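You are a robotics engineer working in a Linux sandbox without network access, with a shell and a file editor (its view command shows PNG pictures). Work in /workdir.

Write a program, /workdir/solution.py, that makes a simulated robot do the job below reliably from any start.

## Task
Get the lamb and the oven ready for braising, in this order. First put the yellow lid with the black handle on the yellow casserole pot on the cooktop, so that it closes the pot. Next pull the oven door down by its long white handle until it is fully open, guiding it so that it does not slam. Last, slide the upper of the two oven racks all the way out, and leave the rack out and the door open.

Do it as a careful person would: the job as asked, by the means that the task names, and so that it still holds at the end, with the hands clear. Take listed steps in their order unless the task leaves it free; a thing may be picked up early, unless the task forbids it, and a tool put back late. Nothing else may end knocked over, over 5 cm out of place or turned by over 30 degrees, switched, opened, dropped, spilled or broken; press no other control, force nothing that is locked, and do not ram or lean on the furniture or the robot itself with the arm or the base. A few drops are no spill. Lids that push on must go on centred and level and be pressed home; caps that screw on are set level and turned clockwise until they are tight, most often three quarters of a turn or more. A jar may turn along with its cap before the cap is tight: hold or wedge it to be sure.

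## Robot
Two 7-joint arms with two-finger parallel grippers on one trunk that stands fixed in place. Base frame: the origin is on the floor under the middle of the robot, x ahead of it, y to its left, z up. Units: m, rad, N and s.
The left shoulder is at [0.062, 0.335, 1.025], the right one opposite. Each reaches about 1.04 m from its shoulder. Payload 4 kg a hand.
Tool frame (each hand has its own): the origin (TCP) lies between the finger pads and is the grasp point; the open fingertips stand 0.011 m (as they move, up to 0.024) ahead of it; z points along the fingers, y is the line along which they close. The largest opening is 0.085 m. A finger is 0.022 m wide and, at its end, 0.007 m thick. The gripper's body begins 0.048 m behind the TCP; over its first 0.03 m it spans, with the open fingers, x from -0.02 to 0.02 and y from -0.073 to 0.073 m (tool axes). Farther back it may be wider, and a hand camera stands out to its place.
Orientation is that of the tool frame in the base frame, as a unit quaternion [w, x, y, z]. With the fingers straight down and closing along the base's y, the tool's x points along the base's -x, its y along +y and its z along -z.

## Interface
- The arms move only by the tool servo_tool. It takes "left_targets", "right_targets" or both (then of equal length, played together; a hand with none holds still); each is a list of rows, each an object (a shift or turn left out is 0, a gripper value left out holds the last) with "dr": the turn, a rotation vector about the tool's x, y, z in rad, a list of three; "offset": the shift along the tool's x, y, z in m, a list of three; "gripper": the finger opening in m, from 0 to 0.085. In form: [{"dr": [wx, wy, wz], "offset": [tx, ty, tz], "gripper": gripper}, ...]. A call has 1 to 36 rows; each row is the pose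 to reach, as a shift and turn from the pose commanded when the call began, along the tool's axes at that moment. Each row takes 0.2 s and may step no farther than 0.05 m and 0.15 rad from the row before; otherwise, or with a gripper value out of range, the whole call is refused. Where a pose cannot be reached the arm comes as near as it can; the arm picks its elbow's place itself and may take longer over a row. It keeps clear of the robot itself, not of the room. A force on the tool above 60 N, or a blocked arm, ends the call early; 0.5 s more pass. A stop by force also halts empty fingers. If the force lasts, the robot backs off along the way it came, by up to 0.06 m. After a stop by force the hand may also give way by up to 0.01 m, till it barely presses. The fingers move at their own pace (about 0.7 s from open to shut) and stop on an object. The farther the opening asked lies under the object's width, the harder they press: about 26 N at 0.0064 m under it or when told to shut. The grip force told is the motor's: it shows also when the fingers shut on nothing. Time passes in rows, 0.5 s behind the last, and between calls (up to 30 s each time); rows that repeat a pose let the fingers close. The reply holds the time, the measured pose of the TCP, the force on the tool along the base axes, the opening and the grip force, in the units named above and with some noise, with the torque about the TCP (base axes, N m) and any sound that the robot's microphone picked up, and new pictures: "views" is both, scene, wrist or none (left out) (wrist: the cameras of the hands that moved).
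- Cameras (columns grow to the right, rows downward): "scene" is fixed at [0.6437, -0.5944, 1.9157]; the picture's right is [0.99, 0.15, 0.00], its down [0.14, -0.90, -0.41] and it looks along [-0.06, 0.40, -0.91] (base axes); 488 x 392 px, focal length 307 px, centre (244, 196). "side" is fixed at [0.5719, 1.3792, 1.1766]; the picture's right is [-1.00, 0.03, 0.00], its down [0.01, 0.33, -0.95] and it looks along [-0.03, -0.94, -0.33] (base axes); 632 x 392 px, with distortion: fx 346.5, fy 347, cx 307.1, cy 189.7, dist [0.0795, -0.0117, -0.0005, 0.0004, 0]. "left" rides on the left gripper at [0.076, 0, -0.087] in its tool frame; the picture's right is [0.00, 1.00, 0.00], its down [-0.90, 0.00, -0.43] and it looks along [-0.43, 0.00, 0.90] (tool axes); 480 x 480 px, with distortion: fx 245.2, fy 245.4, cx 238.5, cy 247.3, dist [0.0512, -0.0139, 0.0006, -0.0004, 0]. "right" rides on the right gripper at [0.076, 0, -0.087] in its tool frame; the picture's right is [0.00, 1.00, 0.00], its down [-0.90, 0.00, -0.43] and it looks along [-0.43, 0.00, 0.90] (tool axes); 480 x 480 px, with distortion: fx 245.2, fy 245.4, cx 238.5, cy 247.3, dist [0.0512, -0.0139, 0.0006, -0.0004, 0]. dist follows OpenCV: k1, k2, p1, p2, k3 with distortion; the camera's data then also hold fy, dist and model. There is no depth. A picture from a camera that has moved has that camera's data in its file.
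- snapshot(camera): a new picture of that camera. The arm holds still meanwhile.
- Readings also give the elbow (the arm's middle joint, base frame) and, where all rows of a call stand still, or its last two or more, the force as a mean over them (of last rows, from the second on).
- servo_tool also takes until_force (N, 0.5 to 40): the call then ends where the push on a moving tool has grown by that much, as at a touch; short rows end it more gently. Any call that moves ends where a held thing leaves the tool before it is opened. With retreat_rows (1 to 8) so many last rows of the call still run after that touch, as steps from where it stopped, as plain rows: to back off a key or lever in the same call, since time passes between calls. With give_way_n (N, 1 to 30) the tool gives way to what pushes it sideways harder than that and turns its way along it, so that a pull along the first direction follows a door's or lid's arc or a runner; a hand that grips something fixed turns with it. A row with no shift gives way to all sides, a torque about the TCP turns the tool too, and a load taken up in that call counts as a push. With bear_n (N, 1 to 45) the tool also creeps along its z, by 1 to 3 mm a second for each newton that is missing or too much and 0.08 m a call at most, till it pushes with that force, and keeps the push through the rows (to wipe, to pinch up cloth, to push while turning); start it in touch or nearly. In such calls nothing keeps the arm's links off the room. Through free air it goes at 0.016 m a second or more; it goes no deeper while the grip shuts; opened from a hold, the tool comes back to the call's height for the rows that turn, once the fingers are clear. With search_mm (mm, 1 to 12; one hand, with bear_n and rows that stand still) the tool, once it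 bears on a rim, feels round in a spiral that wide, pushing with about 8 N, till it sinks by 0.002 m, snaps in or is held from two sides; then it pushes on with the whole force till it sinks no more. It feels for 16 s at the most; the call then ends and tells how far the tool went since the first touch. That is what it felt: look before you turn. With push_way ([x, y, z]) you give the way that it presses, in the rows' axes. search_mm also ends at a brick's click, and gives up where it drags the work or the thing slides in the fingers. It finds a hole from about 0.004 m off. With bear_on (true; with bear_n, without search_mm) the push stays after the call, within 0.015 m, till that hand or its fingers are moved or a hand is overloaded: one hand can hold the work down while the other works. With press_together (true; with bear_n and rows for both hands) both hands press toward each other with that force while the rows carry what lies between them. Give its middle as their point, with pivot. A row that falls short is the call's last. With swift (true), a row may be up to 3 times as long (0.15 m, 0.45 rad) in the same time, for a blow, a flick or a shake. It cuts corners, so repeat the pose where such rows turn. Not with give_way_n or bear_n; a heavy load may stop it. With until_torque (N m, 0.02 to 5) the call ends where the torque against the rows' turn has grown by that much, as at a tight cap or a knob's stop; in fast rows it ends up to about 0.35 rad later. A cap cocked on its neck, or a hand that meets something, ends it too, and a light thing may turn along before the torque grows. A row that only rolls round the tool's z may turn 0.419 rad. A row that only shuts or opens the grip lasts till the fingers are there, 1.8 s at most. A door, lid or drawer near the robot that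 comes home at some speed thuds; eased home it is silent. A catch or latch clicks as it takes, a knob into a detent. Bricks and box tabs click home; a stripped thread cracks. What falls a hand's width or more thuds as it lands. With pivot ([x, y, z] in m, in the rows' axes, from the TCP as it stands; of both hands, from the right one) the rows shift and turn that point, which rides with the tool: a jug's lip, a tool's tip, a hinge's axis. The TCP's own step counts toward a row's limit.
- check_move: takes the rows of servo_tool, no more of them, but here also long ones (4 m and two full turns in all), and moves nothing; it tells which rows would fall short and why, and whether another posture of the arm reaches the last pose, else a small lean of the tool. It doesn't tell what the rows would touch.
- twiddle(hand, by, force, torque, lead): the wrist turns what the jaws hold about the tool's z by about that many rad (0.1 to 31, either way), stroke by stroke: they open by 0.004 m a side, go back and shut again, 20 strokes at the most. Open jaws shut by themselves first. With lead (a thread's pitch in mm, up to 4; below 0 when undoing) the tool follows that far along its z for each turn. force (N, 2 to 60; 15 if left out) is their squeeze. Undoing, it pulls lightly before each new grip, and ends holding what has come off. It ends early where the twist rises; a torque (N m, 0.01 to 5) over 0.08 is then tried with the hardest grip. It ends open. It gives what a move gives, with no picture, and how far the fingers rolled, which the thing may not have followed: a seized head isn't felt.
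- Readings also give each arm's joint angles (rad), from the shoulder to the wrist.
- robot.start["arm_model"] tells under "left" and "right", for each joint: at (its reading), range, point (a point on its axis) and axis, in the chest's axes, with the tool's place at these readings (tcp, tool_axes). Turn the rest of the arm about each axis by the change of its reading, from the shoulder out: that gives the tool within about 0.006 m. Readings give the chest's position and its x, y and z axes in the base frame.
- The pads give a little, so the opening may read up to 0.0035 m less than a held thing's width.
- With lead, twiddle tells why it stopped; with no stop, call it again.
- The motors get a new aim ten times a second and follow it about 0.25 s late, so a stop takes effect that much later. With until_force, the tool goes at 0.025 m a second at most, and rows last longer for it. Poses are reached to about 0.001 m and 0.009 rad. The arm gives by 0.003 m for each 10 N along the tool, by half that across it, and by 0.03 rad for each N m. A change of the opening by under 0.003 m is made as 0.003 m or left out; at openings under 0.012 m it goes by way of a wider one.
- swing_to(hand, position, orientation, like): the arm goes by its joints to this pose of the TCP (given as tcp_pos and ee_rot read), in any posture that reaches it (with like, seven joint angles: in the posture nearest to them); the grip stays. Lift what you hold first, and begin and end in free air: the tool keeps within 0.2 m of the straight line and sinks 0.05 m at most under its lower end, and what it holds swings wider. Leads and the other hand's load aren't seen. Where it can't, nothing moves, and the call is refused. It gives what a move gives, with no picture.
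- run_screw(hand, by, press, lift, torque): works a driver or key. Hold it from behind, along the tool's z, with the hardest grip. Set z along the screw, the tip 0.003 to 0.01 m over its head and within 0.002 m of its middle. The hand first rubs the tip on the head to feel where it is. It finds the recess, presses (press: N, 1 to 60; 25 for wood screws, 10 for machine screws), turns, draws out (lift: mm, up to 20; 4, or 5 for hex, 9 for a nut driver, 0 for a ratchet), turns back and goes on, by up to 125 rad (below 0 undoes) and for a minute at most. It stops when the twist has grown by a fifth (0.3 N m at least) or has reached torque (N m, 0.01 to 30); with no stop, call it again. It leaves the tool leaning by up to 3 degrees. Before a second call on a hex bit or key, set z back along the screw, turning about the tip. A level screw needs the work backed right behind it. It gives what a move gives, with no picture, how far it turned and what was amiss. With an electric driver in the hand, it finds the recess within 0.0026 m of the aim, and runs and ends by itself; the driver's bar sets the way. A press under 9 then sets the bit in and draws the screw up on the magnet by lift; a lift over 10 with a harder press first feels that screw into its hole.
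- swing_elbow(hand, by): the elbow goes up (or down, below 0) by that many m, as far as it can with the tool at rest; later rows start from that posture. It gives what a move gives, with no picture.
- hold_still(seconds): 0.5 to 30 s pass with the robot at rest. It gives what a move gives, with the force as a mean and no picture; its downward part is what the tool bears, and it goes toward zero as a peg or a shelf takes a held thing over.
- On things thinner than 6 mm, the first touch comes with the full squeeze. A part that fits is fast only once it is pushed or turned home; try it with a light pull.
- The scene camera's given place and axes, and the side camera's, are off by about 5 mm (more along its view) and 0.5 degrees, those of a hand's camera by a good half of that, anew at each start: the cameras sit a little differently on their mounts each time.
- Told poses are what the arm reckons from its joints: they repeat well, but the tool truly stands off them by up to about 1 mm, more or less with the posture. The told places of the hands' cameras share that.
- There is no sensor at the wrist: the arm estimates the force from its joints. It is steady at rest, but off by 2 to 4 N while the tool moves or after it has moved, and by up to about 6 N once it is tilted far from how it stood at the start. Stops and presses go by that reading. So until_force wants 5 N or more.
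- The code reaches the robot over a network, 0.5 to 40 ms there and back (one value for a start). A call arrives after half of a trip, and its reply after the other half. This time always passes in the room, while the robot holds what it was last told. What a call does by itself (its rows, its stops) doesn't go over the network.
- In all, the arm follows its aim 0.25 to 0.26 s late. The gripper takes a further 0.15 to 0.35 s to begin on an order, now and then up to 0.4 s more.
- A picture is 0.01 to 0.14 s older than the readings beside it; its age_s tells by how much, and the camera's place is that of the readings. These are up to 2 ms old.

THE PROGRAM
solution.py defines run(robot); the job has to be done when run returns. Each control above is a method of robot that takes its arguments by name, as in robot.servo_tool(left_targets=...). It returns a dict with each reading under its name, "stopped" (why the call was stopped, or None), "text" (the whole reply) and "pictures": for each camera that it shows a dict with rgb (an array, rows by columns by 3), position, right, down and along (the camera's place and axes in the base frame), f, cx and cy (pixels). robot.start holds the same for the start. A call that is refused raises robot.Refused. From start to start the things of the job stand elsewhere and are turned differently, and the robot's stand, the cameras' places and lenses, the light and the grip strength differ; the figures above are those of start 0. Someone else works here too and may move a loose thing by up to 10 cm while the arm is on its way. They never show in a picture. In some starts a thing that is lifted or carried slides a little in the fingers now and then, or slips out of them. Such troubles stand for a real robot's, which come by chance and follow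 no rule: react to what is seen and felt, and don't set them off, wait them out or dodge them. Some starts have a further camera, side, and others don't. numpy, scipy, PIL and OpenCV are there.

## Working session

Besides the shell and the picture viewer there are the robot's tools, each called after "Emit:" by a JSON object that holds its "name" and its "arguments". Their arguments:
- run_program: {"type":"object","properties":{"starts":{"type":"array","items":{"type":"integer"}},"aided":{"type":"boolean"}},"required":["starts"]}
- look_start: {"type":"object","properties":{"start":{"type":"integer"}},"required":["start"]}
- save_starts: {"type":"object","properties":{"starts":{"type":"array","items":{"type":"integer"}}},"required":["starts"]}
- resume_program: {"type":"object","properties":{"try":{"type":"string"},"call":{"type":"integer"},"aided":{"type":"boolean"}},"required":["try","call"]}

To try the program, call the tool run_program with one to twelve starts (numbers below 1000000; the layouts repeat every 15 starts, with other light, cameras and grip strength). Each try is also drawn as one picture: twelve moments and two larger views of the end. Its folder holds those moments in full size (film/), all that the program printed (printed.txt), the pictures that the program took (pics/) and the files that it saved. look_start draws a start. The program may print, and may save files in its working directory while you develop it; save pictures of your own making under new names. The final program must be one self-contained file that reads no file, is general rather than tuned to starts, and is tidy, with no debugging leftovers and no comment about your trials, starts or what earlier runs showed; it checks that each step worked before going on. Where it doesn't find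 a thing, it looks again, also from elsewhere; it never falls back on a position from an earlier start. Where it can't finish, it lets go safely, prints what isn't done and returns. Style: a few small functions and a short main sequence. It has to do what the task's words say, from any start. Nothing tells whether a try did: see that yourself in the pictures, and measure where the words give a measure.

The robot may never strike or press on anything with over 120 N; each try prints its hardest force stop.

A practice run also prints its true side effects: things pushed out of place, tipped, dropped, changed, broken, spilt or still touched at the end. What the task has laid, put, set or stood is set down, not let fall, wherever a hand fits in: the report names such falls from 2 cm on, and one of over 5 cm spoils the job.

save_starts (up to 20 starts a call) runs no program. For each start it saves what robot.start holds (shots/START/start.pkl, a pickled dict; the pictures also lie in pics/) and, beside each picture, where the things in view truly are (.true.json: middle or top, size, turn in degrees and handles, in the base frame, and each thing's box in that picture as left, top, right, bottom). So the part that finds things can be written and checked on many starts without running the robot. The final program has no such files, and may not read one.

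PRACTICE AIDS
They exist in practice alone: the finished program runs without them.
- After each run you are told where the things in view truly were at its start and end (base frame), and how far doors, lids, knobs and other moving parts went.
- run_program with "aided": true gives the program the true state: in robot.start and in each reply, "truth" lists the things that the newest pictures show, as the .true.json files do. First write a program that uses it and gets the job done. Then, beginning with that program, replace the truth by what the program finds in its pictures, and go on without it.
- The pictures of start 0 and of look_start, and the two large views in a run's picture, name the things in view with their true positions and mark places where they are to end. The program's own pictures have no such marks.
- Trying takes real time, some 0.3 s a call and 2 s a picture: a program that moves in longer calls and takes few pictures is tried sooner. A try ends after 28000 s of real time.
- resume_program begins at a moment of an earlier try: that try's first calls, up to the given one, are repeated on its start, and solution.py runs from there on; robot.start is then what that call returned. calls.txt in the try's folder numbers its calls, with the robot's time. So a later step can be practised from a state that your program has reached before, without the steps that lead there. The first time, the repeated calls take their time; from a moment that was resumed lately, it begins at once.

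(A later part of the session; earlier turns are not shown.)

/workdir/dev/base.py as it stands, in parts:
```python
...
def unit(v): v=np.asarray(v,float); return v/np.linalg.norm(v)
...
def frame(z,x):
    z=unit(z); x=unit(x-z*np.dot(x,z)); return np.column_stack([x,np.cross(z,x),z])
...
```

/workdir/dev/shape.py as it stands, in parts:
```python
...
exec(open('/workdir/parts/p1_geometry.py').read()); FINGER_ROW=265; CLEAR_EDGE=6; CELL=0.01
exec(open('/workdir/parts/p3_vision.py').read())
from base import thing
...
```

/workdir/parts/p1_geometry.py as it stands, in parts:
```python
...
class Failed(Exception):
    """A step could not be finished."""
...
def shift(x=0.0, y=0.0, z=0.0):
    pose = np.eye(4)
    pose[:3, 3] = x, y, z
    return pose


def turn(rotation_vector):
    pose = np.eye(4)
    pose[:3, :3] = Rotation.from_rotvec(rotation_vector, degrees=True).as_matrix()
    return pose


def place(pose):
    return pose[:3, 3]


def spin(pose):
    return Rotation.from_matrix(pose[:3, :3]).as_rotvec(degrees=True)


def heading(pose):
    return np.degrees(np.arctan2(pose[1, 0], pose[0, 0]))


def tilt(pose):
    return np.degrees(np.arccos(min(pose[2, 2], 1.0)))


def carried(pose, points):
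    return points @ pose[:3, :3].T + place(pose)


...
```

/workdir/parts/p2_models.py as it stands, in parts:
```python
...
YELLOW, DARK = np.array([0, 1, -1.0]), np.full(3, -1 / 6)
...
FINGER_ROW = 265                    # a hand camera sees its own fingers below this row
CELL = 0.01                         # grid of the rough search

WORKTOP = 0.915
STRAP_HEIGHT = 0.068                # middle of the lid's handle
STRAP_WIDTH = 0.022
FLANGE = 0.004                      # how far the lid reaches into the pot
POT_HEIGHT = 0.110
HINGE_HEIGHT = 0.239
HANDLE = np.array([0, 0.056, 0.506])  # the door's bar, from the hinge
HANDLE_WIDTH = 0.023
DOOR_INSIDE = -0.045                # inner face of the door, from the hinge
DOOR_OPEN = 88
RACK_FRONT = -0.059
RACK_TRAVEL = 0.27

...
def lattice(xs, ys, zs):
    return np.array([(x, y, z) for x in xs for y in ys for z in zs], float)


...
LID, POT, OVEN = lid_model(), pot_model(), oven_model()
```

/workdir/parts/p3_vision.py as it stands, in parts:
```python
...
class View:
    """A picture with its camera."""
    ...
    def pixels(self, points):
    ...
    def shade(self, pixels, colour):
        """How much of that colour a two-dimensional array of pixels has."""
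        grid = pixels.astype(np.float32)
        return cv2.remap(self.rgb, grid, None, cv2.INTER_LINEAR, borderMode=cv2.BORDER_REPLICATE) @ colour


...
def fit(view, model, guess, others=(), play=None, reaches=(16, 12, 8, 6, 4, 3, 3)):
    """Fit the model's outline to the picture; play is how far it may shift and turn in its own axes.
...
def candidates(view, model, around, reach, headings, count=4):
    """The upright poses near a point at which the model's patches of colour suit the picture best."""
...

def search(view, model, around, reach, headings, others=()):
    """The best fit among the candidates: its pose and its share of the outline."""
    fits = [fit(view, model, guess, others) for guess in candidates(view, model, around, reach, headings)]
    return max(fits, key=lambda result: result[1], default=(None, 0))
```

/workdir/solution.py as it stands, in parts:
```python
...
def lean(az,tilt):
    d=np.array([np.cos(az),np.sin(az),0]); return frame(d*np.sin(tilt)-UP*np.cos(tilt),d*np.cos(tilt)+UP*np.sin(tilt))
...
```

View /workdir/dev/a.png

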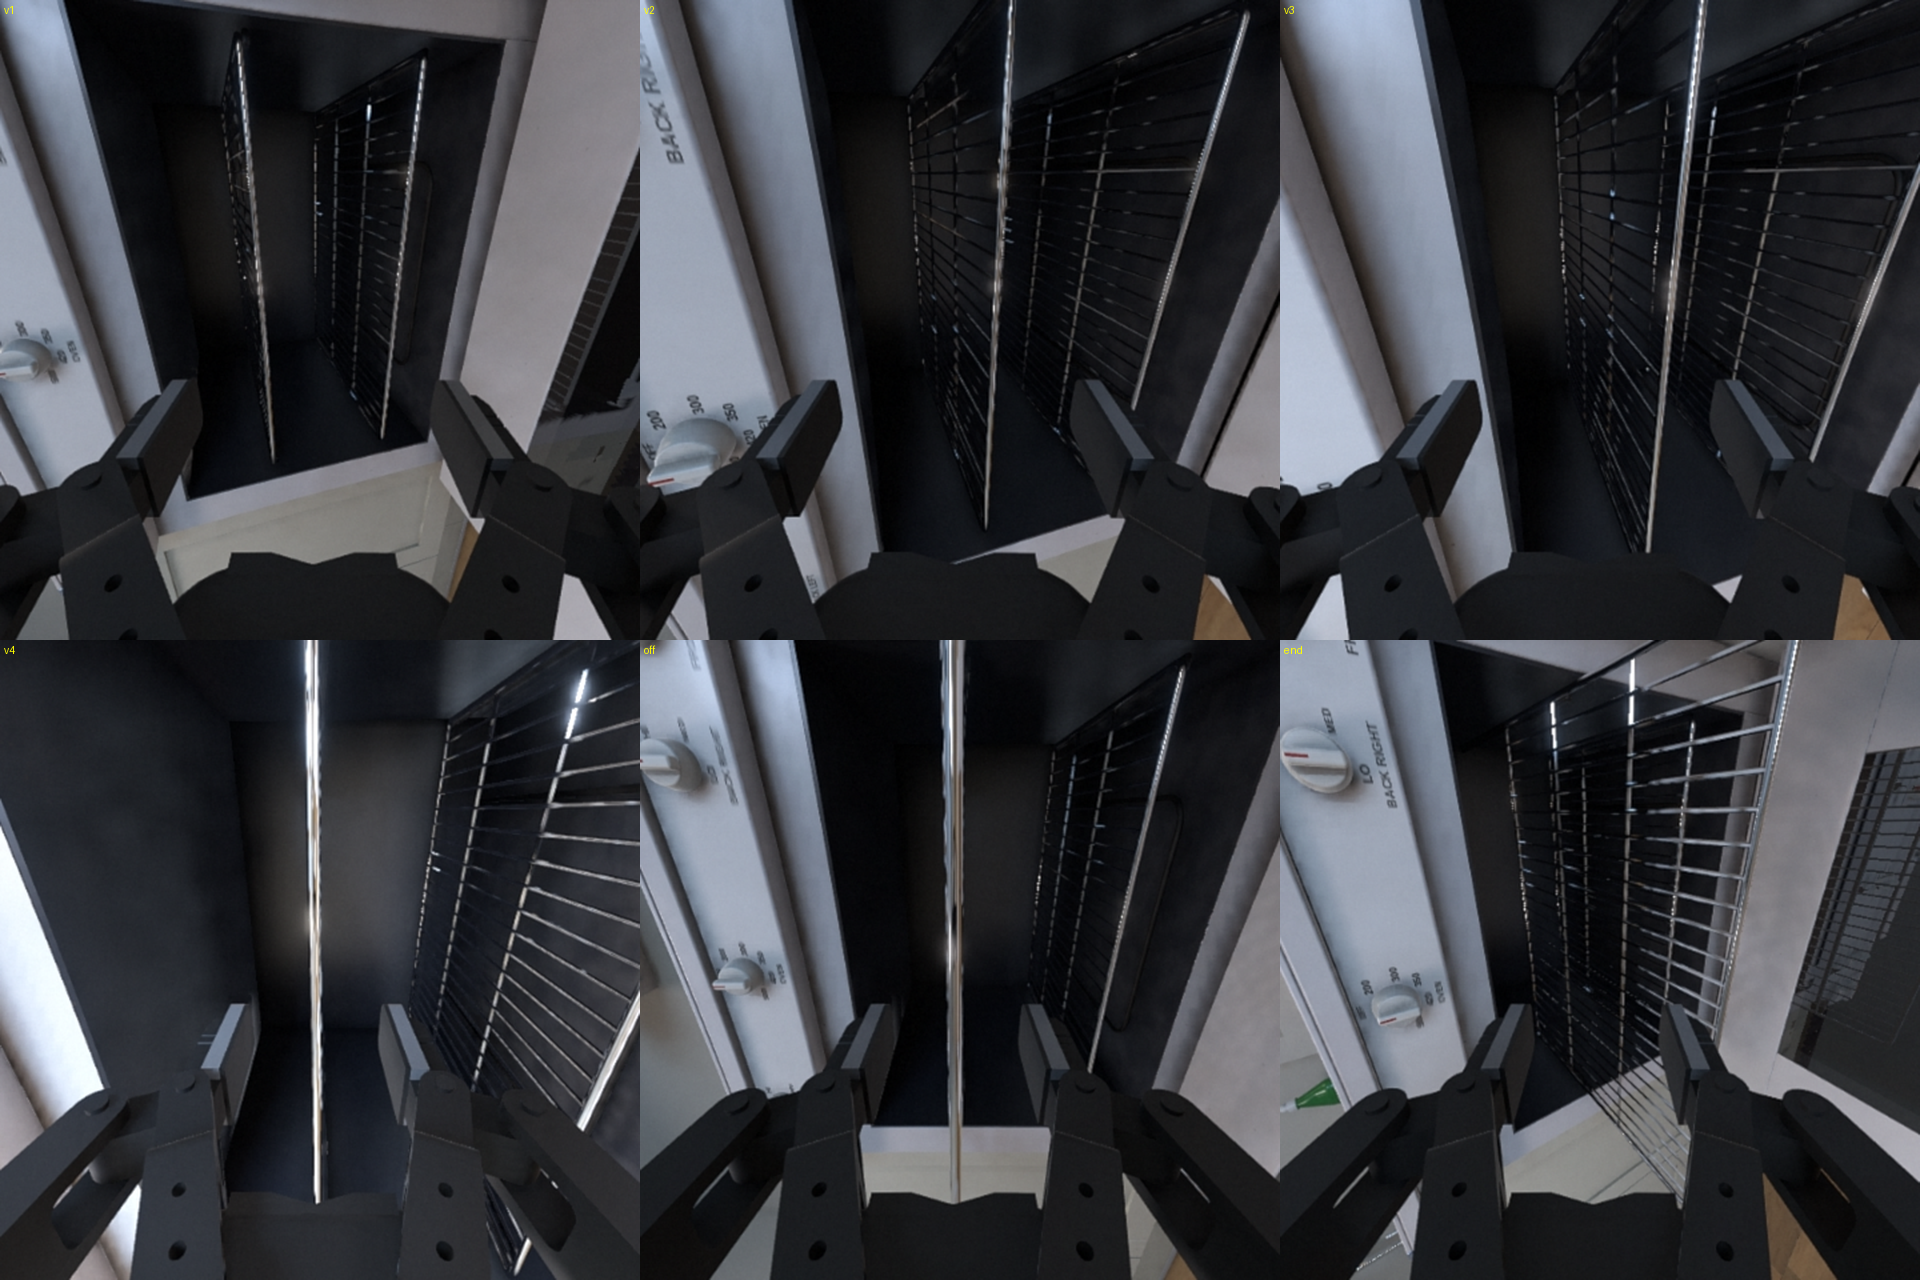

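```bash
cd /workdir; cat dev/k2.py | head -60; echo ----; cat dev/k3.py | head -50; echo ----; cat dev/kin.py | head -50; cat dev/grip.py
```

```text
import sys; sys.path.insert(0,'/workdir/dev')
from kin import *
np.set_printoptions(precision=2,suppress=True,linewidth=200)
s=load(0); L=Arm(s,'left')
n=unit([-1,1,0]);a=unit([1,1,0]);up=np.array([0,0,1.])
piv=np.array([0.824,0.067,0.239])
def pose(th,ph,sa,sg):
    t=np.radians(th); u=up*np.cos(t)+n*np.sin(t); w=n*np.cos(t)-up*np.sin(t)
    f=np.radians(ph); z=-up*np.cos(f)-n*np.sin(f)
    return piv+0.506*u+0.056*w+sa*a,frame(z,sg*a)
for sg in (1,-1):
    sols=L.solve(*pose(70,60,-0.06,sg),n=30)
    for q in sols:
        qs=[q];ok=True
        for th in range(65,-1,-5):
            q,e=L.ik(*pose(th,45+15*th/70,-0.06,sg),q); qs.append(q); ok&=e<1e-3
        print(sg,ok,qs[0],qs[-1],L.fk(qs[0])[3][3],L.fk(qs[-1])[3][3])
----
from grip import *
np.set_printoptions(precision=2,suppress=True,linewidth=200)
A=Arm(load(0),'left')
def path(s,sg,q):
    K=[(0,45,0,0,.023,.021),(0,45,0,0,.023,.021),(30,60,0,0,.023,.021),(58,74,0,0,.023,.021),(58,74,0,0,.033,.018),(58,74,12,-25,.05,.017),(58,72,22,-45,.07,.016),(58,70,30,-60,.085,.015),(58,66,30,-90,.085,.015),(62,60,0,-90,.085,.015),(70,50,0,-90,0,.015),(78,44,0,-90,0,.015),(82,39,0,-90,0,.015),(84,36,0,-90,0,.015)]
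    q=np.array(q)
    for k0,k1 in zip(K,K[1:]):
        worst={}
        for f in np.linspace(0,1,8):
            k=np.array(k0)*(1-f)+np.array(k1)*f; k[2:4]*=sg; p,R=pose(*k,s,sg); q,e=A.ik(p,R,q)
            for kk,v in clear(k[0],p,R,k[4]).items(): worst[kk]=tuple(int(x) for x in np.minimum(worst.get(kk,(999,999)),v))
        P=A.fk(q)[3]; c='+' if sg>0 else '-'
        print(k1,q,'e %.4f'%e,'elbow',P[3],'wrist',P[5],[worst[x] for x in ('pad'+c,'lk'+c,'body')])
print('plus');path(0,1,[0.2,1.07,0,1.5,-1.9,0.5,0.7])
print('minus');path(-0.04,-1,[0.2,1.07,0,1.5,-1.9,0.5,-2.4])
----
import numpy as np, pickle
from scipy.spatial.transform import Rotation as Rot
def unit(v): v=np.asarray(v,float); return v/np.linalg.norm(v)
def rot(axis,a):
    x,y,z=axis; K=np.array([[0,-z,y],[z,0,-x],[-y,x,0]]); return np.eye(3)+np.sin(a)*K+(1-np.cos(a))*K@K
def frame(z,x):
    z=unit(z); x=unit(x-z*np.dot(x,z)); return np.column_stack([x,np.cross(z,x),z])
class Arm:
    def __init__(s,start,hand):
        m=start['arm_model'][hand]; C=np.array(start['chest axes']).T; c=np.array(start['chest position'])
        s.q0=np.array(m['at']); s.ax=np.array([unit(C@a) for a in np.array(m['axis'])]); s.pt=np.array(m['point'])@C.T+c
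        s.lo,s.hi=np.array(m['range']).T; s.p0=C@m['tcp']+c
        s.R0=Rot.from_matrix(C@np.array(m['tool_axes']).T).as_matrix()
    def fk(s,q):
        R=np.eye(3);t=np.zeros(3);A=[];P=[]
        for a,p,d in zip(s.ax,s.pt,q-s.q0):
            A.append(R@a);P.append(R@p+t); r=rot(a,d); t=t+R@(p-r@p); R=R@r
        return R@s.p0+t,R@s.R0,np.array(A),np.array(P)
    def ik(s,p,R,q,margin=0.03,it=80):
        q=np.array(q,float)
        for i in range(it):
            pp,RR,A,P=s.fk(q)
            e=np.r_[p-pp,0.3*Rot.from_matrix(R@RR.T).as_rotvec()]
            if np.linalg.norm(e)<2e-4: break
            J=np.vstack([np.cross(A,pp-P).T,0.3*A.T])
            for k in range(3):
                dq=J.T@np.linalg.solve(J@J.T+1e-4*np.eye(6)*(1+100*np.linalg.norm(e)),e)
                bad=((q<=s.lo+margin+1e-9)&(dq<0))|((q>=s.hi-margin-1e-9)&(dq>0))
                if not bad.any(): break
                J[:,bad]=0
            dq*=min(1,0.4/np.abs(dq).max()) if np.abs(dq).max()>0 else 1
            q=np.clip(q+dq,s.lo+margin,s.hi-margin)
        return q,np.linalg.norm(e)
    def solve(s,p,R,n=20,seed=0,margin=0.03):
        rng=np.random.default_rng(seed);out=[]
        for i in range(n):
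            q,e=s.ik(p,R,rng.uniform(s.lo,s.hi)*0.8 if i else s.q0,margin)
            if e<1e-3: out.append(q)
        return out
def load(n): return pickle.load(open(f'/workdir/shots/{n}/start.pkl','rb'))
import sys; sys.path.insert(0,'/workdir/dev')
from kin import *
UP=np.array([0,0,1.])
def seg(p,q,r,hx,n=8):
    P=[]
    for k in np.linspace(0,1,n):
        c=np.array(p)*(1-k)+np.array(q)*k
        for t in np.linspace(0,2*np.pi,8,endpoint=False):
            for x in (-hx,0,hx): P.append((x,c[0]+r*np.cos(t),c[1]+r*np.sin(t)))
    return np.array(P)
def box(x,y,z,n=5): return np.array([(i,j,k) for i in np.linspace(*x,n) for j in np.linspace(*y,n) for k in np.linspace(*z,2*n)])
def tip(g): return -0.033+np.sqrt(0.05715**2-(g/2-0.005)**2)
def model(g):
    al=np.arcsin((g/2-0.005)/0.05715); j=np.array([0.0127+0.05715*np.sin(al),-0.0766+0.05715*np.cos(al)])
    o=np.array([0.0306,-0.083]); e=o+0.0317*np.array([np.sin(al+np.radians(56)),np.cos(al+np.radians(56))]); f=j+o-[0.0127,-0.0766]
    t=tip(g); pad=box((-.011,.011),(g/2,g/2+0.007),(t-0.0375,t))
    links=np.vstack([seg((0.0127,-0.0766),j,0.005,0.0195),seg(o,e,0.006,0.008),seg(e,f,0.006,0.0135),seg(f,j,0.005,0.008),seg(f,(g/2+0.004,t-0.015),0.004,0.008)])
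    m=np.array([1,-1,1])
    body=np.vstack([box((-.03,.03),(-.0375,.0375),(-.13,-.07)),box((-.056,-.031),(-.03,.03),(-.123,-.085))])
    cam=np.vstack([box((.062,.097),(-.045,.045),(-.118,-.085)),box((.03,.062),(-.02,.02),(-.13,-.11))])
    return {'pad+':pad,'pad-':pad*m,'lk+':links,'lk-':links*m,'body':body,'cam':cam}
piv=np.array([0.824,0.067,0.239]); a=unit([1,1,0]); n=np.cross(UP,a)
def uw(th): t=np.radians(th); return UP*np.cos(t)+n*np.sin(t), n*np.cos(t)-UP*np.sin(t)
def pose(th,ph,be,ro,g,m,s,sg=1):
    """sg: x=sg*a at ro=0; lower finger on +v; rolls so that x -> cam*v"""
    u,w=uw(th); B=piv+0.506*u+0.056*w; t,v=uw(ph); t=-t
    R=rot(v,np.radians(be)*np.sign(np.cross(v,t)@a))@rot(t,np.radians(ro))@frame(t,sg*a)
    side=np.sign(frame(t,sg*a)[:,1]@v)
    C=np.array([(x,side*y,tip(g)) for x in (-.011,.011) for y in (g/2,g/2+0.007)])@R.T
    k=np.argmin(C@v+1e-3*(C@t)); c=C[k]
    return B+(0.0115-c@v)*v+(m-c@t)*t+s*a,R
def clear(th,p,R,g):
    u,w=uw(th); out={}
    for k,P in model(g).items():
        Q=P@R.T+p-piv; U,W=Q@u,Q@w
        bar=np.hypot(U-0.506,W-0.056).min()-0.0115
        du,dw=U-0.553,np.abs(W+0.02)-0.025
        d=np.where((du>0)&(dw>0),np.hypot(du,dw),np.maximum(du,dw)).min()
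        out[k]=(round(bar*1000),round(d*1000))
    return out
if __name__=='__main__':
    for th,ph,be,ro,g,m in [(57,57,0,0,.023,.024),(60,72,0,0,.023,.018),(60,72,30,0,.023,.018),(58,75,30,0,.045,.015),(58,75,30,20,.05,.015),(58,75,30,30,.06,.015),(58,75,30,45,.075,.015),(58,75,30,55,.085,.015),(58,75,30,65,.085,.015),(58,75,30,75,.085,.015),(58,75,30,90,.085,.015),(58,75,0,90,.085,.015),(70,55,0,90,0,.015),(80,42,0,90,0,.012),(83,40,0,90,0,.012),(85,40,0,90,0,.012)]:
        for sg,k in ((1,-1),(-1,1),(1,1),(-1,-1)):
            p,R=pose(th,ph,be,k*ro,g,m,0,sg); print(th,ph,be,k*ro,g,sg,'x.v %.1f'%(R[:,0]@uw(ph)[1]),clear(th,p,R,g))
```

```bash
cd /workdir; tail -22 runs/016_start0/calls.txt | tr '\n' ';'; echo; head -4 runs/017_start0/calls.txt; grep -E "^\(82|^ease|door" runs/016_start0/printed.txt | tail -16 | cut -c1-260; head -8 runs/017_start0/printed.txt | cut -c1-300; grep -n -i -m3 "resum\|call" runs/017_start0/calls.txt | head
```

```text
22 47.0 s snapshot;23 49.1 s servo_tool;24 49.2 s snapshot;25 51.3 s servo_tool;26 51.4 s snapshot;27 53.1 s servo_tool;28 53.2 s snapshot;29 54.5 s servo_tool;30 54.6 s snapshot;31 55.9 s servo_tool;32 56.0 s snapshot;33 57.3 s servo_tool;34 57.4 s snapshot;35 58.7 s servo_tool;36 58.8 s snapshot;37 60.1 s servo_tool;38 60.1 s snapshot;39 61.5 s servo_tool;40 61.6 s snapshot;41 62.7 s servo_tool;42 64.3 s servo_tool;43 64.3 s snapshot;
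1 15.6 s swing_to
2 16.9 s servo_tool
3 22.3 s servo_tool
4 22.3 s snapshot
   door 78.2
(82, 40, 0, 90, 0.02, 0.015) t=53.1 p=[0.4271 0.423  0.2463] z=[ 0.4557 -0.4553 -0.7649] F=[-0.3  0.5  1. ] T=[ 0.22  0.09 -0.17] op=0.0195 gf=0.0 q=[-0.475  2.187  0.382  1.096 -2.08   1.056 -0.002] stop=None ["left joints allow a turn about the tool's z of: 
   door 82.1
ease t=54.5 p=[0.4206 0.4298 0.2484] z=[ 0.4567 -0.4566 -0.7635] F=[ 0.7  0.  -1. ] T=[-0.09 -0.03 -0.08] op=0.0195 gf=0.1 q=[-0.494  2.185  0.394  1.105 -2.072  1.07   0.009] stop=None ["left joints allow a turn about the tool's z of: [2.967, -3.142]"]
   door 83.1
ease t=55.9 p=[0.4131 0.437  0.2504] z=[ 0.4573 -0.4563 -0.7633] F=[0.8 0.1 1.5] T=[0.15 0.12 0.02] op=0.0195 gf=0.0 q=[-0.513  2.183  0.407  1.114 -2.063  1.082  0.017] stop=None ["left joints allow a turn about the tool's z of: [2.967, -3.142]"]
   door 83.1
ease t=57.3 p=[0.405  0.4444 0.2529] z=[ 0.4557 -0.4553 -0.7649] F=[1.1 0.9 0.9] T=[-0.01  0.   -0.26] op=0.0195 gf=0.1 q=[-0.534  2.182  0.421  1.122 -2.053  1.096  0.026] stop=None ["left joints allow a turn about the tool's z of: [2.967, -3.142]"]
   door 83.1
ease t=58.7 p=[0.3985 0.4511 0.2545] z=[ 0.4573 -0.4563 -0.7633] F=[-0.7  0.3  0.9] T=[ 0.09 -0.16 -0.11] op=0.0195 gf=0.0 q=[-0.541  2.183  0.447  1.126 -2.058  1.121  0.024] stop=None ["left joints allow a turn about the tool's z of: [2.967, -3.142]"]
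   door 83.1
ease t=60.1 p=[0.3912 0.4586 0.256 ] z=[ 0.4557 -0.4553 -0.7649] F=[1.2 0.3 0.6] T=[-0.06 -0.08  0.16] op=0.0195 gf=0.0 q=[-0.562  2.183  0.461  1.131 -2.047  1.131  0.03 ] stop=None ["left joints allow a turn about the tool's z of: [2.967, -3.142]"]
   door 83.1
ease t=61.5 p=[0.3847 0.4652 0.2587] z=[ 0.4573 -0.4563 -0.7633] F=[0.6 0.9 0.3] T=[-0.17  0.01 -0.04] op=0.0195 gf=0.0 q=[-0.581  2.18   0.473  1.138 -2.037  1.145  0.038] stop=None ["left joints allow a turn about the tool's z of: [2.967, -3.142]"]
   door 83.1
   door 83.1
rise t=64.2 p=[0.3746 0.4743 0.4515] z=[ 0.4557 -0.4553 -0.7649] F=[ 0.2  0.8 -0.1] T=[ 0.08 -0.09  0.02] op=0.0195 gf=0.1 q=[-0.532  1.772  0.534  1.782 -1.958  1.34   0.248] stop=None ["left joints allow a turn about the tool's z of: [3.316, -3.491]"]
over t=65.4 p=[0.4365 0.4125 0.4282] z=[ 0.4548 -0.457  -0.7644] F=[-0.1  0.7  1.7] T=[0.02 0.13 0.08] op=0.0195 gf=0.2 q=[-0.374  1.778  0.403  1.738 -2.094  1.23   0.178] stop=None ["left joints allow a turn about the tool's z of: [3.491, -5.061]"]
   door 83.1 rack 0.0
   door 83.1 rack 0.0
press t=71.3 p=[0.4177 0.4313 0.3205] z=[ 0.4548 -0.457  -0.7644] F=[-0.5  1.5  3.6] T=[ 0.13  0.08 -0.09] op=0.0195 gf=0.2 q=[-0.457  2.021  0.403  1.398 -2.093  1.164  0.112] stop=stopped in row 26 (left hand): the force on the tool changed by as much as was asked; the commanded pose now lies on t
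   door 88.0 rack 0.0
tip 0.529428939603077 0.0631491207010384
   door 88.0 rack 0.0
```

```bash
cd /workdir; cat > parts/p3_vision.py.new <<'E'
E
rm parts/p3_vision.py.new
python3 - <<'E'
s=open('/workdir/parts/p3_vision.py').read()
s=s[:s.index('\ndef search(')]
s+='''
def search(view, model, around, reach, headings, others=()):
    """The best fit among the candidates, or None if the picture bears out too little of it."""
    return best_of(view, model, candidates(view, model, around, reach, headings), others, SURE)


def best_of(view, model, guesses, others, least, play=None):
    pose, share = max((fit(view, model, guess, others, play) for guess in guesses),
                      key=lambda result: result[1], default=(None, 0))
    return pose if share >= least else None


def locate(view, model, guess, others=(), play=None):
    """Find a thing again, at the guess or shifted on its support; None if it is not there."""
    headings = heading(guess) + np.arange(-60, 61, 10)
    guesses = [guess, *candidates(view, model, place(guess), 0.15, headings)]
    return best_of(view, model, guesses, others, LIKELY, play)


def upright(pose, height):
    return shift(*place(pose)[:2], height) @ turn(heading(pose) * Z)


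def facing(pose, angle):
    """Of a lid's or pot's two ends, put the one nearer to that heading in front."""
    return pose if np.cos(np.radians(heading(pose) - angle)) >= 0 else pose @ turn(180 * Z)


def alike(pose, other, distance, angle):
    change = inv(pose) @ other
    return norm(place(change)) < distance and norm(spin(change)) < angle

'''
open('/workdir/parts/p3_vision.py','w').write(s)
s=open('/workdir/parts/p2_models.py').read()
s=s.replace("CELL = 0.01 ","SURE, LIKELY = 0.7, 0.45            # shares of an outline that count as a find, and as a find again\nCELL = 0.01 ")
open('/workdir/parts/p2_models.py','w').write(s)
E
cat > parts/p4_hand.py <<'E'

# ---------------------------------------------------------------- moving

class Hand:
    """One arm with its gripper and camera."""

    def __init__(self, robot, side):
        self.robot, self.side = robot, side
        self.read(robot.start)
        self.aim = self.pose

    def read(self, reply):
        rotation = Rotation.from_quat(np.roll(reply[self.side + "_ee_rot"], -1))
        self.pose = shift(*reply[self.side + "_tcp_pos"]) @ turn(rotation.as_rotvec(degrees=True))
        self.opening = reply[self.side + "_opening"]
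        self.joints = reply[self.side + "_joint angles"]

    def call(self, control, **arguments):
        try:
            reply = control(**arguments)
        except self.robot.Refused as refusal:
            raise Failed(f"the {self.side} arm refused a move: {refusal}") from None
        self.read(reply)
        return reply["stopped"]

    def follow(self, path, **options):
        """Go through (pose, opening or None) rows; True if until_force ended the move at a touch."""
        for first in range(0, len(path), 36):
            rows, start = [], inv(self.aim)
            for pose, opening in path[first:first + 36]:
                step = start @ pose
                rows.append({"offset": place(step).tolist(), "dr": np.radians(spin(step)).tolist()})
                if opening is not None:
                    rows[-1]["gripper"] = float(opening)
            stopped = self.call(self.robot.servo_tool, **{self.side + "_targets": rows}, **options)
            short = not alike(self.pose, pose, 0.025, 10)
            self.aim = self.pose if stopped or short else pose
            if stopped and "as was asked" in stopped:
                return True
            if stopped or short:
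                raise Failed(stopped or f"the {self.side} hand fell short of a pose")
        return False

    def move(self, *poses, step=0.04, opening=None, **options):
        """Go in straight lines through the poses, by at most step per row."""
        path, start = [], self.aim
        for pose in poses:
            way, rotation = place(pose) - place(start), spin(inv(start) @ pose)
            rows = int(max(norm(way) / step, norm(rotation) / min(7, 250 * step))) + 1
            path += [(shift(*way * k / rows) @ start @ turn(rotation * k / rows), opening) for k in range(1, rows + 1)]
            start = pose
        return self.follow(path, **options)

    def swing(self, pose, posture):
        quaternion = np.roll(Rotation.from_matrix(pose[:3, :3]).as_quat(), 1)
        stopped = self.call(self.robot.swing_to, hand=self.side, position=place(pose).tolist(),
                            orientation=quaternion.tolist(), like=posture)
        self.aim = self.pose
        if stopped:
            raise Failed(stopped)

    def holds(self, width):
        return abs(self.opening - width) < 0.004

    def pinch(self, width):
        self.follow([(self.aim, 0)])
        if not self.holds(width):
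            raise Failed(f"the {self.side} fingers shut to {self.opening:.3f} m, not to {width} m")

    def release(self, opening=0.085):
        self.follow([(self.aim, opening)])
        self.aim = self.pose

    def look(self, camera=None):
        camera = camera or self.side
        return View(self.robot.snapshot(camera=camera)["pictures"][camera], camera != "scene")

E
cat > parts/p5_lid.py <<'E'

# ---------------------------------------------------------------- finding the oven and the pot

SURVEY_POSTURE = [-0.7, 0.1, -0.3, 1.7, -0.8, 0.9, 1.2]


def before_oven(oven, along, out, height, angle):
    """The tool in front of the oven, leaning toward it."""
    return oven @ shift(along, out, height) @ turn(-90 * Z) @ lean(angle)


def find_oven(left):
    """Look round from above the worktop, then measure the oven from straight in front."""
    for bearing in (-30, 0, -55, 30):
        left.swing(shift(0.55, 0.33, 1.17) @ turn(bearing * Z) @ lean(48), SURVEY_POSTURE)
        oven = search(left.look(), OVEN, 0.75 * X, 0.55, np.arange(0, 180, 4))
        if oven is None:
            continue
        left.move(before_oven(oven, 0, 0.38, 0.95, 58))
        oven = search(left.look(), OVEN, place(oven) * (1, 1, 0), 0.3, heading(oven) + np.arange(-12, 13, 4))
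        left.move(shift(z=0.22) @ left.aim)
        if oven is not None:
            window = shift(z=0.5)
            return upright(oven @ window, 0)
    raise Failed("the oven was not found")


def find_pot(left, oven):
    """Find the pot on the cooktop and leave the left camera watching its long side."""
    for along, height in ((0, 1.15), (-0.15, 1.2), (0.15, 1.1)):
        left.move(before_oven(oven, along, 0.12, height, 72))
        pot = search(left.look(), POT, carried(oven, np.array([0, -0.25, WORKTOP])), 0.35, np.arange(0, 180, 10))
        if pot is not None:
            pot = facing(upright(pot, WORKTOP), 0)
            left.move(pot @ shift(-0.04, 0.36, 0.175) @ turn(-90 * Z) @ lean(76))
            return pot
    raise Failed("the pot was not found")


# ---------------------------------------------------------------- the lid
# The cooktop lies at the end of the right arm's reach. So the lid is first stood beside it,
# then taken with a slanting hand, laid on the near rim and slid on. It slides askew, which
# keeps it level on its flange, and drops in when it is turned straight over the middle.

TOP_GRASP = shift(z=STRAP_HEIGHT) @ lean(0)
SLANT_GRASP = shift(-0.02, 0, STRAP_HEIGHT + 0.008) @ lean(60)
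BESIDE_COOKTOP = np.array([-0.55, -0.17, WORKTOP])
ASKEW = -10
ON_SUPPORT = (0.03, 0.03, 0.003, 0.5, 0.5, 15)
IN_HAND = (0.01, 0.006, 0.01, 1, 4, 2)


def find_lid(right, stand, pot):
    """Search the worktop and the top of the pot, from one place after another."""
    for aside in ((0, 0), (-0.2, 0), (-0.1, 0.15), (-0.15, -0.15)):
        right.move(stand @ shift(*aside, 0.3) @ lean(15))
        for camera in ("right", "scene"):
            view = right.look(camera)
            guesses = [guess for height in (0, POT_HEIGHT / 2, POT_HEIGHT) for guess in
                       candidates(view, LID, place(stand) + height * Z, 0.5, np.arange(0, 180, 10), 2)]
            lid = best_of(view, LID, guesses, [(POT, pot)], SURE)
            if lid is not None:
                return at_rest(facing(lid, heading(stand)))
    raise Failed("the lid was not found")


def at_rest(lid):
    """Level the pose of a lid that lies flat on the worktop."""
    return upright(lid, WORKTOP) if abs(place(lid)[2] - WORKTOP) < 0.01 and tilt(lid) < 4 else lid


def take_lid(right, lid, pot, grasp, distances):
    """Close in on the handle, looking again at each distance till the lid is where it was last seen."""
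    for distance in distances:
        for _ in range(6):
            right.move(lid @ grasp @ shift(z=-distance), opening=0.085)
            seen = locate(right.look(), LID, lid, [(POT, pot)], None if distance > 0.1 else ON_SUPPORT)
            if seen is None:
                raise Failed("the lid is no longer where it was")
            lid, before = at_rest(seen), lid
            if alike(lid, before, 0.006, 3):
                break
    if right.move(lid @ grasp, step=0.02, until_force=12):
        raise Failed("the hand met something on its way to the lid's handle")
    right.pinch(STRAP_WIDTH)
    return lid


def set_down(right):
    """Lower the lid till it stands, open the fingers and draw them back."""
    if right.holds(STRAP_WIDTH):
        right.move(shift(z=WORKTOP + STRAP_HEIGHT - 0.015 - place(right.aim)[2]) @ right.aim, step=0.005, until_force=9)
    right.release()
    right.move(shift(z=0.02) @ right.aim @ shift(z=-0.06))


def stand_lid(right, lid, pot, stand):
    """Carry the lid, low over the worktop, to where the slanting hand can take it."""
    lid = take_lid(right, lid, pot, TOP_GRASP, (0.2, 0.08, 0.04))
    clear = shift(z=0.025)
    right.move(clear @ lid @ TOP_GRASP, step=0.012)
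    right.move(upright(stand, place(lid)[2]) @ clear @ TOP_GRASP, step=0.03)
    set_down(right)


def over_pot(pot, along=0.0, across=0.0, above=0.0, twist=ASKEW):
    """A pose of the lid, from riding on the middle of the rim."""
    return pot @ shift(along, across, POT_HEIGHT + above) @ turn(twist * Z)


def watch(left, lid, pot):
    """The lid and the pot as the left camera sees them, both in one picture."""
    view = left.look()
    pot = locate(view, POT, pot, [(LID, lid)])
    if pot is None:
        raise Failed("the pot is no longer in sight")
    return best_of(view, LID, [lid], [(POT, pot)], LIKELY, IN_HAND), pot


def bring_to_pot(left, right, lid, pot):
    """Hold the lid over the near rim; return its pose in the hand and the pot's, both by the right camera."""
    held = inv(SLANT_GRASP)
    right.move(shift(z=POT_HEIGHT + 0.03) @ lid @ SLANT_GRASP, step=0.025)
    for _ in range(4):
        right.move(over_pot(pot, -0.19, above=0.03) @ SLANT_GRASP, step=0.03)
        before, (_, pot) = pot, watch(left, right.pose @ held, pot)
        if alike(pot, before, 0.015, 4):
            break
    view = right.look()
    lid, lid_share = fit(view, LID, right.pose @ held, [(POT, pot)], IN_HAND)
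    near, pot_share = fit(view, POT, pot, [(LID, lid)], (0.005, 0.006, 0.004, 0.5, 0.5, 2))
    return (inv(right.pose) @ lid, near) if min(lid_share, pot_share) > LIKELY else (held, pot)


def seat_lid(left, right, held, pot, start, twist):
    """Slide the lid to the middle, turn it straight, and stir it till the hand feels it drop in."""
    def tool(*where):
        return over_pot(pot, *where) @ inv(held)

    right.move(tool(start, 0, 0.01, twist), tool(0, 0, 0.01, twist), tool(0, 0, 0.003, twist), step=0.01)
    lid, seen = watch(left, right.pose @ held, pot)
    if lid is not None:
        pot = pot @ shift(-np.clip(place(inv(seen) @ lid)[0], -0.02, 0.02))
    riding = place(right.pose)[2]
    right.move(tool(0, 0, 0.003, twist), tool(0, 0, 0, 0), tool(0, 0, -FLANGE, 0), step=0.008)
    for radius in (0.003, 0.005, 0.007):
        if riding - place(right.pose)[2] > 0.7 * FLANGE:
            break
        circle = [tool(1.3 * radius * np.cos(a), radius * np.sin(a), -FLANGE, 0) for a in np.linspace(0, 2 * np.pi, 13)]
        right.move(*circle, tool(0, 0, -FLANGE, 0))


def closes(lid, pot):
    offset = inv(over_pot(pot, above=-FLANGE, twist=0)) @ lid
    return np.all(abs(place(offset)) < (0.006, 0.008, 0.005)) and norm(spin(offset)) < 4


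def close_pot(left, right, oven):
    pot = find_pot(left, oven)
    stand = shift(*carried(oven, BESIDE_COOKTOP)) @ turn((heading(pot) + ASKEW) * Z)
    right.move(right.aim @ turn(-np.degrees(right.joints[6]) * Z))
    for _ in range(10):
        lid = find_lid(right, stand, pot)
        on_pot = place(lid)[2] > WORKTOP + POT_HEIGHT - 0.02
        seen, pot = watch(left, lid, pot)
        if on_pot and seen is not None and closes(seen, pot):
            return
        try:
            if on_pot:
                offset = inv(pot) @ take_lid(right, lid, pot, SLANT_GRASP, (0.08, 0.04))
                twist = ASKEW if place(offset)[0] < -0.03 else heading(offset)
                seat_lid(left, right, inv(SLANT_GRASP), pot, place(offset)[0], twist)
            elif alike(lid, stand, 0.03, 10):
                lid = take_lid(right, lid, pot, SLANT_GRASP, (0.08, 0.04))
                seat_lid(left, right, *bring_to_pot(left, right, lid, pot), -0.14, ASKEW)
            else:
                stand_lid(right, lid, pot, stand)
                continue
        except Failed as trouble:
            print(f"Starting over with the lid: {trouble}")
        let_go_of_lid(right, pot, stand)
    raise Failed("the lid would not go on")


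def let_go_of_lid(right, pot, stand):
    """Leave a held lid on the pot if it is well over it, else beside the cooktop."""
    if right.holds(STRAP_WIDTH) and norm(place(inv(pot) @ right.pose)[:2]) > 0.13:
        right.move(shift(*(place(stand) - place(right.aim))[:2]) @ right.aim)
    set_down(right)

E
cat > parts/p6_oven.py <<'E'

# ---------------------------------------------------------------- the door
# Rows: door angle, the tool's pitch, swivel and roll, the opening, how far past the bar the
# fingertips reach, and the steps taken to get there. The bar is pinched up to 58 degrees. From
# there on the door sinks by its own weight, and the hand turns so that the bar rests on the
# fingers, as low as the arm can go.

PINCHED = [(0, 45, 0, 0, 0.023, 0.021, 0), (30, 60, 0, 0, 0.023, 0.021, 20), (58, 74, 0, 0, 0.023, 0.021, 19)]
CRADLED = [PINCHED[-1], (58, 74, 0, 0, 0.033, 0.019, 3), (58, 74, 12, 25, 0.05, 0.019, 6),
           (58, 72, 22, 45, 0.07, 0.019, 5), (58, 70, 30, 60, 0.085, 0.019, 5), (58, 66, 30, 90, 0.085, 0.019, 6),
           (62, 60, 0, 90, 0.085, 0.017, 8), (70, 50, 0, 90, 0.02, 0.017, 8), (78, 44, 0, 90, 0.02, 0.015, 8),
           (82, 40, 0, 90, 0.02, 0.015, 6)]
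DOOR_POSTURE = [0.2, 1.07, 0.0, 1.5, -1.9, 0.5, -2.4]


def door_at(oven, angle):
    return oven @ shift(z=HINGE_HEIGHT) @ turn(-angle * X)


def fingertip(opening):
    """How far the fingertips stand ahead of the TCP."""
    return np.sqrt(0.05715 ** 2 - (opening / 2 - 0.005) ** 2) - 0.033


def on_handle(oven, angle, pitch, swivel, roll, opening, depth):
    """The tool with its lower finger against the door's bar."""
    twist = turn(swivel * Y) @ turn(roll * Z)
    tip = carried(twist, lattice([-0.011, 0.011], [opening / 2, opening / 2 + 0.007], [fingertip(opening)]))
    bar = door_at(oven, angle) @ shift(*HANDLE) @ turn((angle - pitch) * X) @ turn(180 * Y)
    return bar @ shift(0.03, HANDLE_WIDTH / 2 - tip[:, 1].min(), depth - tip[::2, 2].mean()) @ twist


def between(rows):
    return [key for a, b in zip(rows, rows[1:]) for key in np.linspace(a[:6], b[:6], b[6] + 1)[1:]]


def door_angle(left, oven):
    """How far the door stands open, by its window; None if it is too far open to show it."""
    left.move(before_oven(oven, 0, 0.55, 0.95, 50))
    view, still = left.look(), (0.008, 0.006, 0.004, 1.5, 0.5, 0.5)
    guesses = [door_at(oven, angle) @ shift(z=-HINGE_HEIGHT) for angle in range(0, 55, 3)]
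    door = best_of(view, OVEN, guesses, (), SURE, still)
    return None if door is None else tilt(door)


def pull_door(left, oven, angle):
    keys = [PINCHED[0][:6], *between(PINCHED)]
    path = [on_handle(oven, *key) for key in keys if key[0] >= angle - 0.75]
    left.swing(path[0] @ shift(z=-0.25), DOOR_POSTURE)
    left.move(path[0] @ shift(z=-0.06), opening=0.05)
    if left.move(path[0], step=0.02, until_force=12):
        raise Failed("the hand met something on its way to the door's handle")
    left.pinch(HANDLE_WIDTH)
    left.follow([(pose, None) for pose in path[1:]])
    if not left.holds(HANDLE_WIDTH):
        raise Failed("the door's handle left the fingers")
    left.follow([(on_handle(oven, *key), key[4]) for key in between(CRADLED)])
    left.move(shift(*0.07 * oven[:3, 1] + 0.014 * Z) @ left.aim, step=0.003)


def ease_door_home(left, oven):
    """The handle is now out of reach under the door: press its edge down to the stop; return the angle felt."""
    def tool(angle, radius):
        pose = on_handle(oven, *CRADLED[-1][:6])
        pose[:3, 3] = carried(door_at(oven, angle), np.array([-0.03, DOOR_INSIDE, radius]))
        return pose @ shift(z=-fingertip(0.02))

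    left.move(tool(76, 0.62), tool(76, 0.53), opening=0.02)
    touched = left.move(tool(84, 0.53), tool(92, 0.53), step=0.005, until_force=10)
    _, out, up = place(inv(door_at(oven, 0)) @ left.pose @ shift(z=fingertip(0.02)))
    left.move(shift(z=0.15) @ left.aim)
    return np.degrees(np.arctan2(out, up) - np.arctan2(DOOR_INSIDE, 0.53)) if touched else 0


def open_door(left, oven):
    angle = 0
    left.move(before_oven(oven, 0, 0.38, 1.15, 58))
    for _ in range(3):
        try:
            if angle is not None:
                pull_door(left, oven, angle)
            if abs(ease_door_home(left, oven) - DOOR_OPEN) < 2.5:
                return
        except Failed as trouble:
            print(f"Starting over with the door: {trouble}")
            back_off(left)
        angle = door_angle(left, oven)
    raise Failed("the door did not come fully open")


def back_off(hand):
    hand.release(0.05)
    hand.move(hand.aim @ shift(z=-0.08), step=0.02)


# ---------------------------------------------------------------- the rack

def at_rack(oven, out, height, angle=90):
    """The tool pointing into the oven, its fingers one over the other."""
    return before_oven(oven, -0.1, out, height, angle) @ turn(90 * Z)


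def find_upper_rack(left, oven, front):
    """The height of the upper of the bright bars that two views both put at the front of the cavity."""
    heights, across = np.arange(0.3, 0.73, 0.001), np.linspace(-0.25, -0.05, 40)
    points = carried(oven, lattice(across, [front], heights)).reshape(len(across), -1, 3)
    bars = np.inf
    for height in (0.68, 0.58):
        left.move(at_rack(oven, front + 0.33, height, 73), opening=0.085)
        view = left.look()
        bright = view.shade(view.pixels(points), -DARK)
        ridge = np.median(bright - np.maximum(np.roll(bright, 12, 1), np.roll(bright, -12, 1)), axis=0)
        bars = np.minimum(bars, gaussian_filter1d(ridge, 2))
    found = heights[(bars == maximum_filter(bars, 60)) & (bars > max(0.3 * bars.max(), 5))]
    if len(found) == 0 or found[-1] < heights.mean():
        raise Failed("the upper rack was not found")
    return found[-1]


def pull_rack(left, oven):
    front = RACK_FRONT
    for _ in range(3):
        try:
            height = find_upper_rack(left, oven, front)
            left.move(at_rack(oven, front + 0.07, height), opening=0.05)
            if left.move(at_rack(oven, front, height), step=0.02, until_force=12):
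                raise Failed("the hand met something on its way to the rack")
            left.pinch(RACK_BAR)
            stop = left.move(at_rack(oven, RACK_FRONT + RACK_TRAVEL + 0.03, height), step=0.005, until_force=20)
            if left.holds(RACK_BAR):
                front = place(inv(oven) @ left.pose)[1]
            if stop and front > RACK_FRONT + RACK_TRAVEL - 0.01:
                left.move(left.aim @ shift(z=-0.003))
                back_off(left)
                return
        except Failed as trouble:
            print(f"Starting over with the rack: {trouble}")
        back_off(left)
    raise Failed("the rack did not come all the way out")


# ---------------------------------------------------------------- the job

def run(robot):
    left, right = Hand(robot, "left"), Hand(robot, "right")
    to_do = ["lid on the pot", "oven door open", "upper rack out"]
    try:
        oven = find_oven(left)
        close_pot(left, right, oven)
        to_do.pop(0)
        open_door(left, oven)
        to_do.pop(0)
        pull_rack(left, oven)
        to_do.pop(0)
        left.move(shift(z=0.2) @ left.aim)
        print("Done: the pot is closed, the door is open and the upper rack is out.")
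    except Failed as trouble:
        print(f"Stopped: {trouble}. Not done: {', '.join(to_do) or 'nothing'}.")
E
sed -i 's/^RACK_TRAVEL = 0.27/RACK_TRAVEL = 0.27\nRACK_BAR = 0.008/' parts/p2_models.py
cat > dev/dbg.py <<'E'

# ---- development logging only
import pickle as _pk, inspect as _in
np.set_printoptions(precision=4,suppress=True,linewidth=220)
_SH=[]; _LOG=open('log.txt','w')
def _log(*a): print(*a,file=_LOG,flush=True)
def _who(): return next((f'{f.function}:{f.lineno}' for f in _in.stack(0)[2:] if f.function not in ('move','follow','call','look','_call','_look','pinch','release','swing','best_of','<genexpr>','_fit','search','locate','_best')),'')
_oc=Hand.call
def _call(self,control,**a):
    try: reply=control(**a)
    except self.robot.Refused as r:
        _log('REFUSED',_who(),r); raise Failed(f"refused {r}") from None
    self.read(reply); s=self.side
    _log(f"{reply['time_s']:6.1f} {s[0]} {_who():22s} p={place(self.pose)} F={np.array(reply[s+'_contact_force'])} op={self.opening} q={np.round(self.joints,2)}",(reply['stopped'] or '')[:90],*[l[:100] for l in reply['text'].split('\n') if l.startswith(('sound',s+' hand'))])
    return reply['stopped']
Hand.call=_call
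def _look(self,camera=None):
    camera=camera or self.side; r=self.robot.snapshot(camera=camera); tr=r.get('truth'); tr=tr['things'] if isinstance(tr,dict) else tr
    _SH.append(dict(tag=_who(),cam=camera,pic=r['pictures'][camera],truth=tr,pose=self.pose)); _pk.dump(_SH,open('shots.pkl','wb'))
    _log('   LOOK',len(_SH)-1,camera,_who(),*[f"{t['name'][-4:]} {t['centre']} {t.get('yaw','')} {t.get('tilt','')} {t.get('now','')}" for t in tr or [] if t['name'] in ('casserole lid','casserole pot','oven door','upper oven rack')])
    return View(r['pictures'][camera],camera!='scene')
Hand.look=_look
_nm={id(LID):'lid',id(POT):'pot',id(OVEN):'oven'}
def best_of(view, model, guesses, others, least, play=None):
    R=sorted((fit(view, model, guess, others, play) for guess in guesses),key=lambda r:-r[1])
    if R: _log('      ',_nm[id(model)],place(R[0][0]),'%.1f %.1f'%(heading(R[0][0]),tilt(R[0][0])),np.round([r[1] for r in R],2),least)
    return R[0][0] if R and R[0][1]>=least else None
E
cat > build.sh <<'E'
#!/bin/bash
cd /workdir; cat parts/p*.py > final.py
if [ "$1" = dbg ]; then cat final.py dev/dbg.py $2 > solution.py; else cp final.py solution.py; fi
python3 -c "import ast;ast.parse(open('solution.py').read())"; wc -l final.py
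E
chmod +x build.sh; ./build.sh dbg
python3 - <<'E'
import sys; sys.path.insert(0,'/workdir'); sys.path.insert(0,'/workdir/dev')
from final import *
import base as B
np.set_printoptions(precision=4,suppress=True)
oven=shift(0.824,0.067)@turn(45*Z); a=B.unit([1,1,0]); n=np.cross(Z,a)
print(on_handle(oven,*CRADLED[-1][:6])); print(at_rack(oven,0,0.6)[:3,:3]-B.frame(-n,-a)); print(lean(60)[:3,:3]-B.frame([.866,0,-.5],Z))
E
```

```text
721 final.py
[[-0.5417  0.7071  0.4545  0.4267]
 [ 0.5417  0.7071 -0.4545  0.4219]
 [-0.6428 -0.     -0.766   0.2463]
 [ 0.      0.      0.      1.    ]]
[[ 0. -0.  0.]
 [ 0. -0.  0.]
 [ 0.  0. -0.]]
[[-0. -0.  0.]
 [ 0.  0. -0.]
 [ 0.  0.  0.]]
```

```bash
cd /workdir; wc -l parts/*
```

```text
   58 parts/p1_geometry.py
   76 parts/p2_models.py
  162 parts/p3_vision.py
   77 parts/p4_hand.py
  190 parts/p5_lid.py
  158 parts/p6_oven.py
  721 total
```

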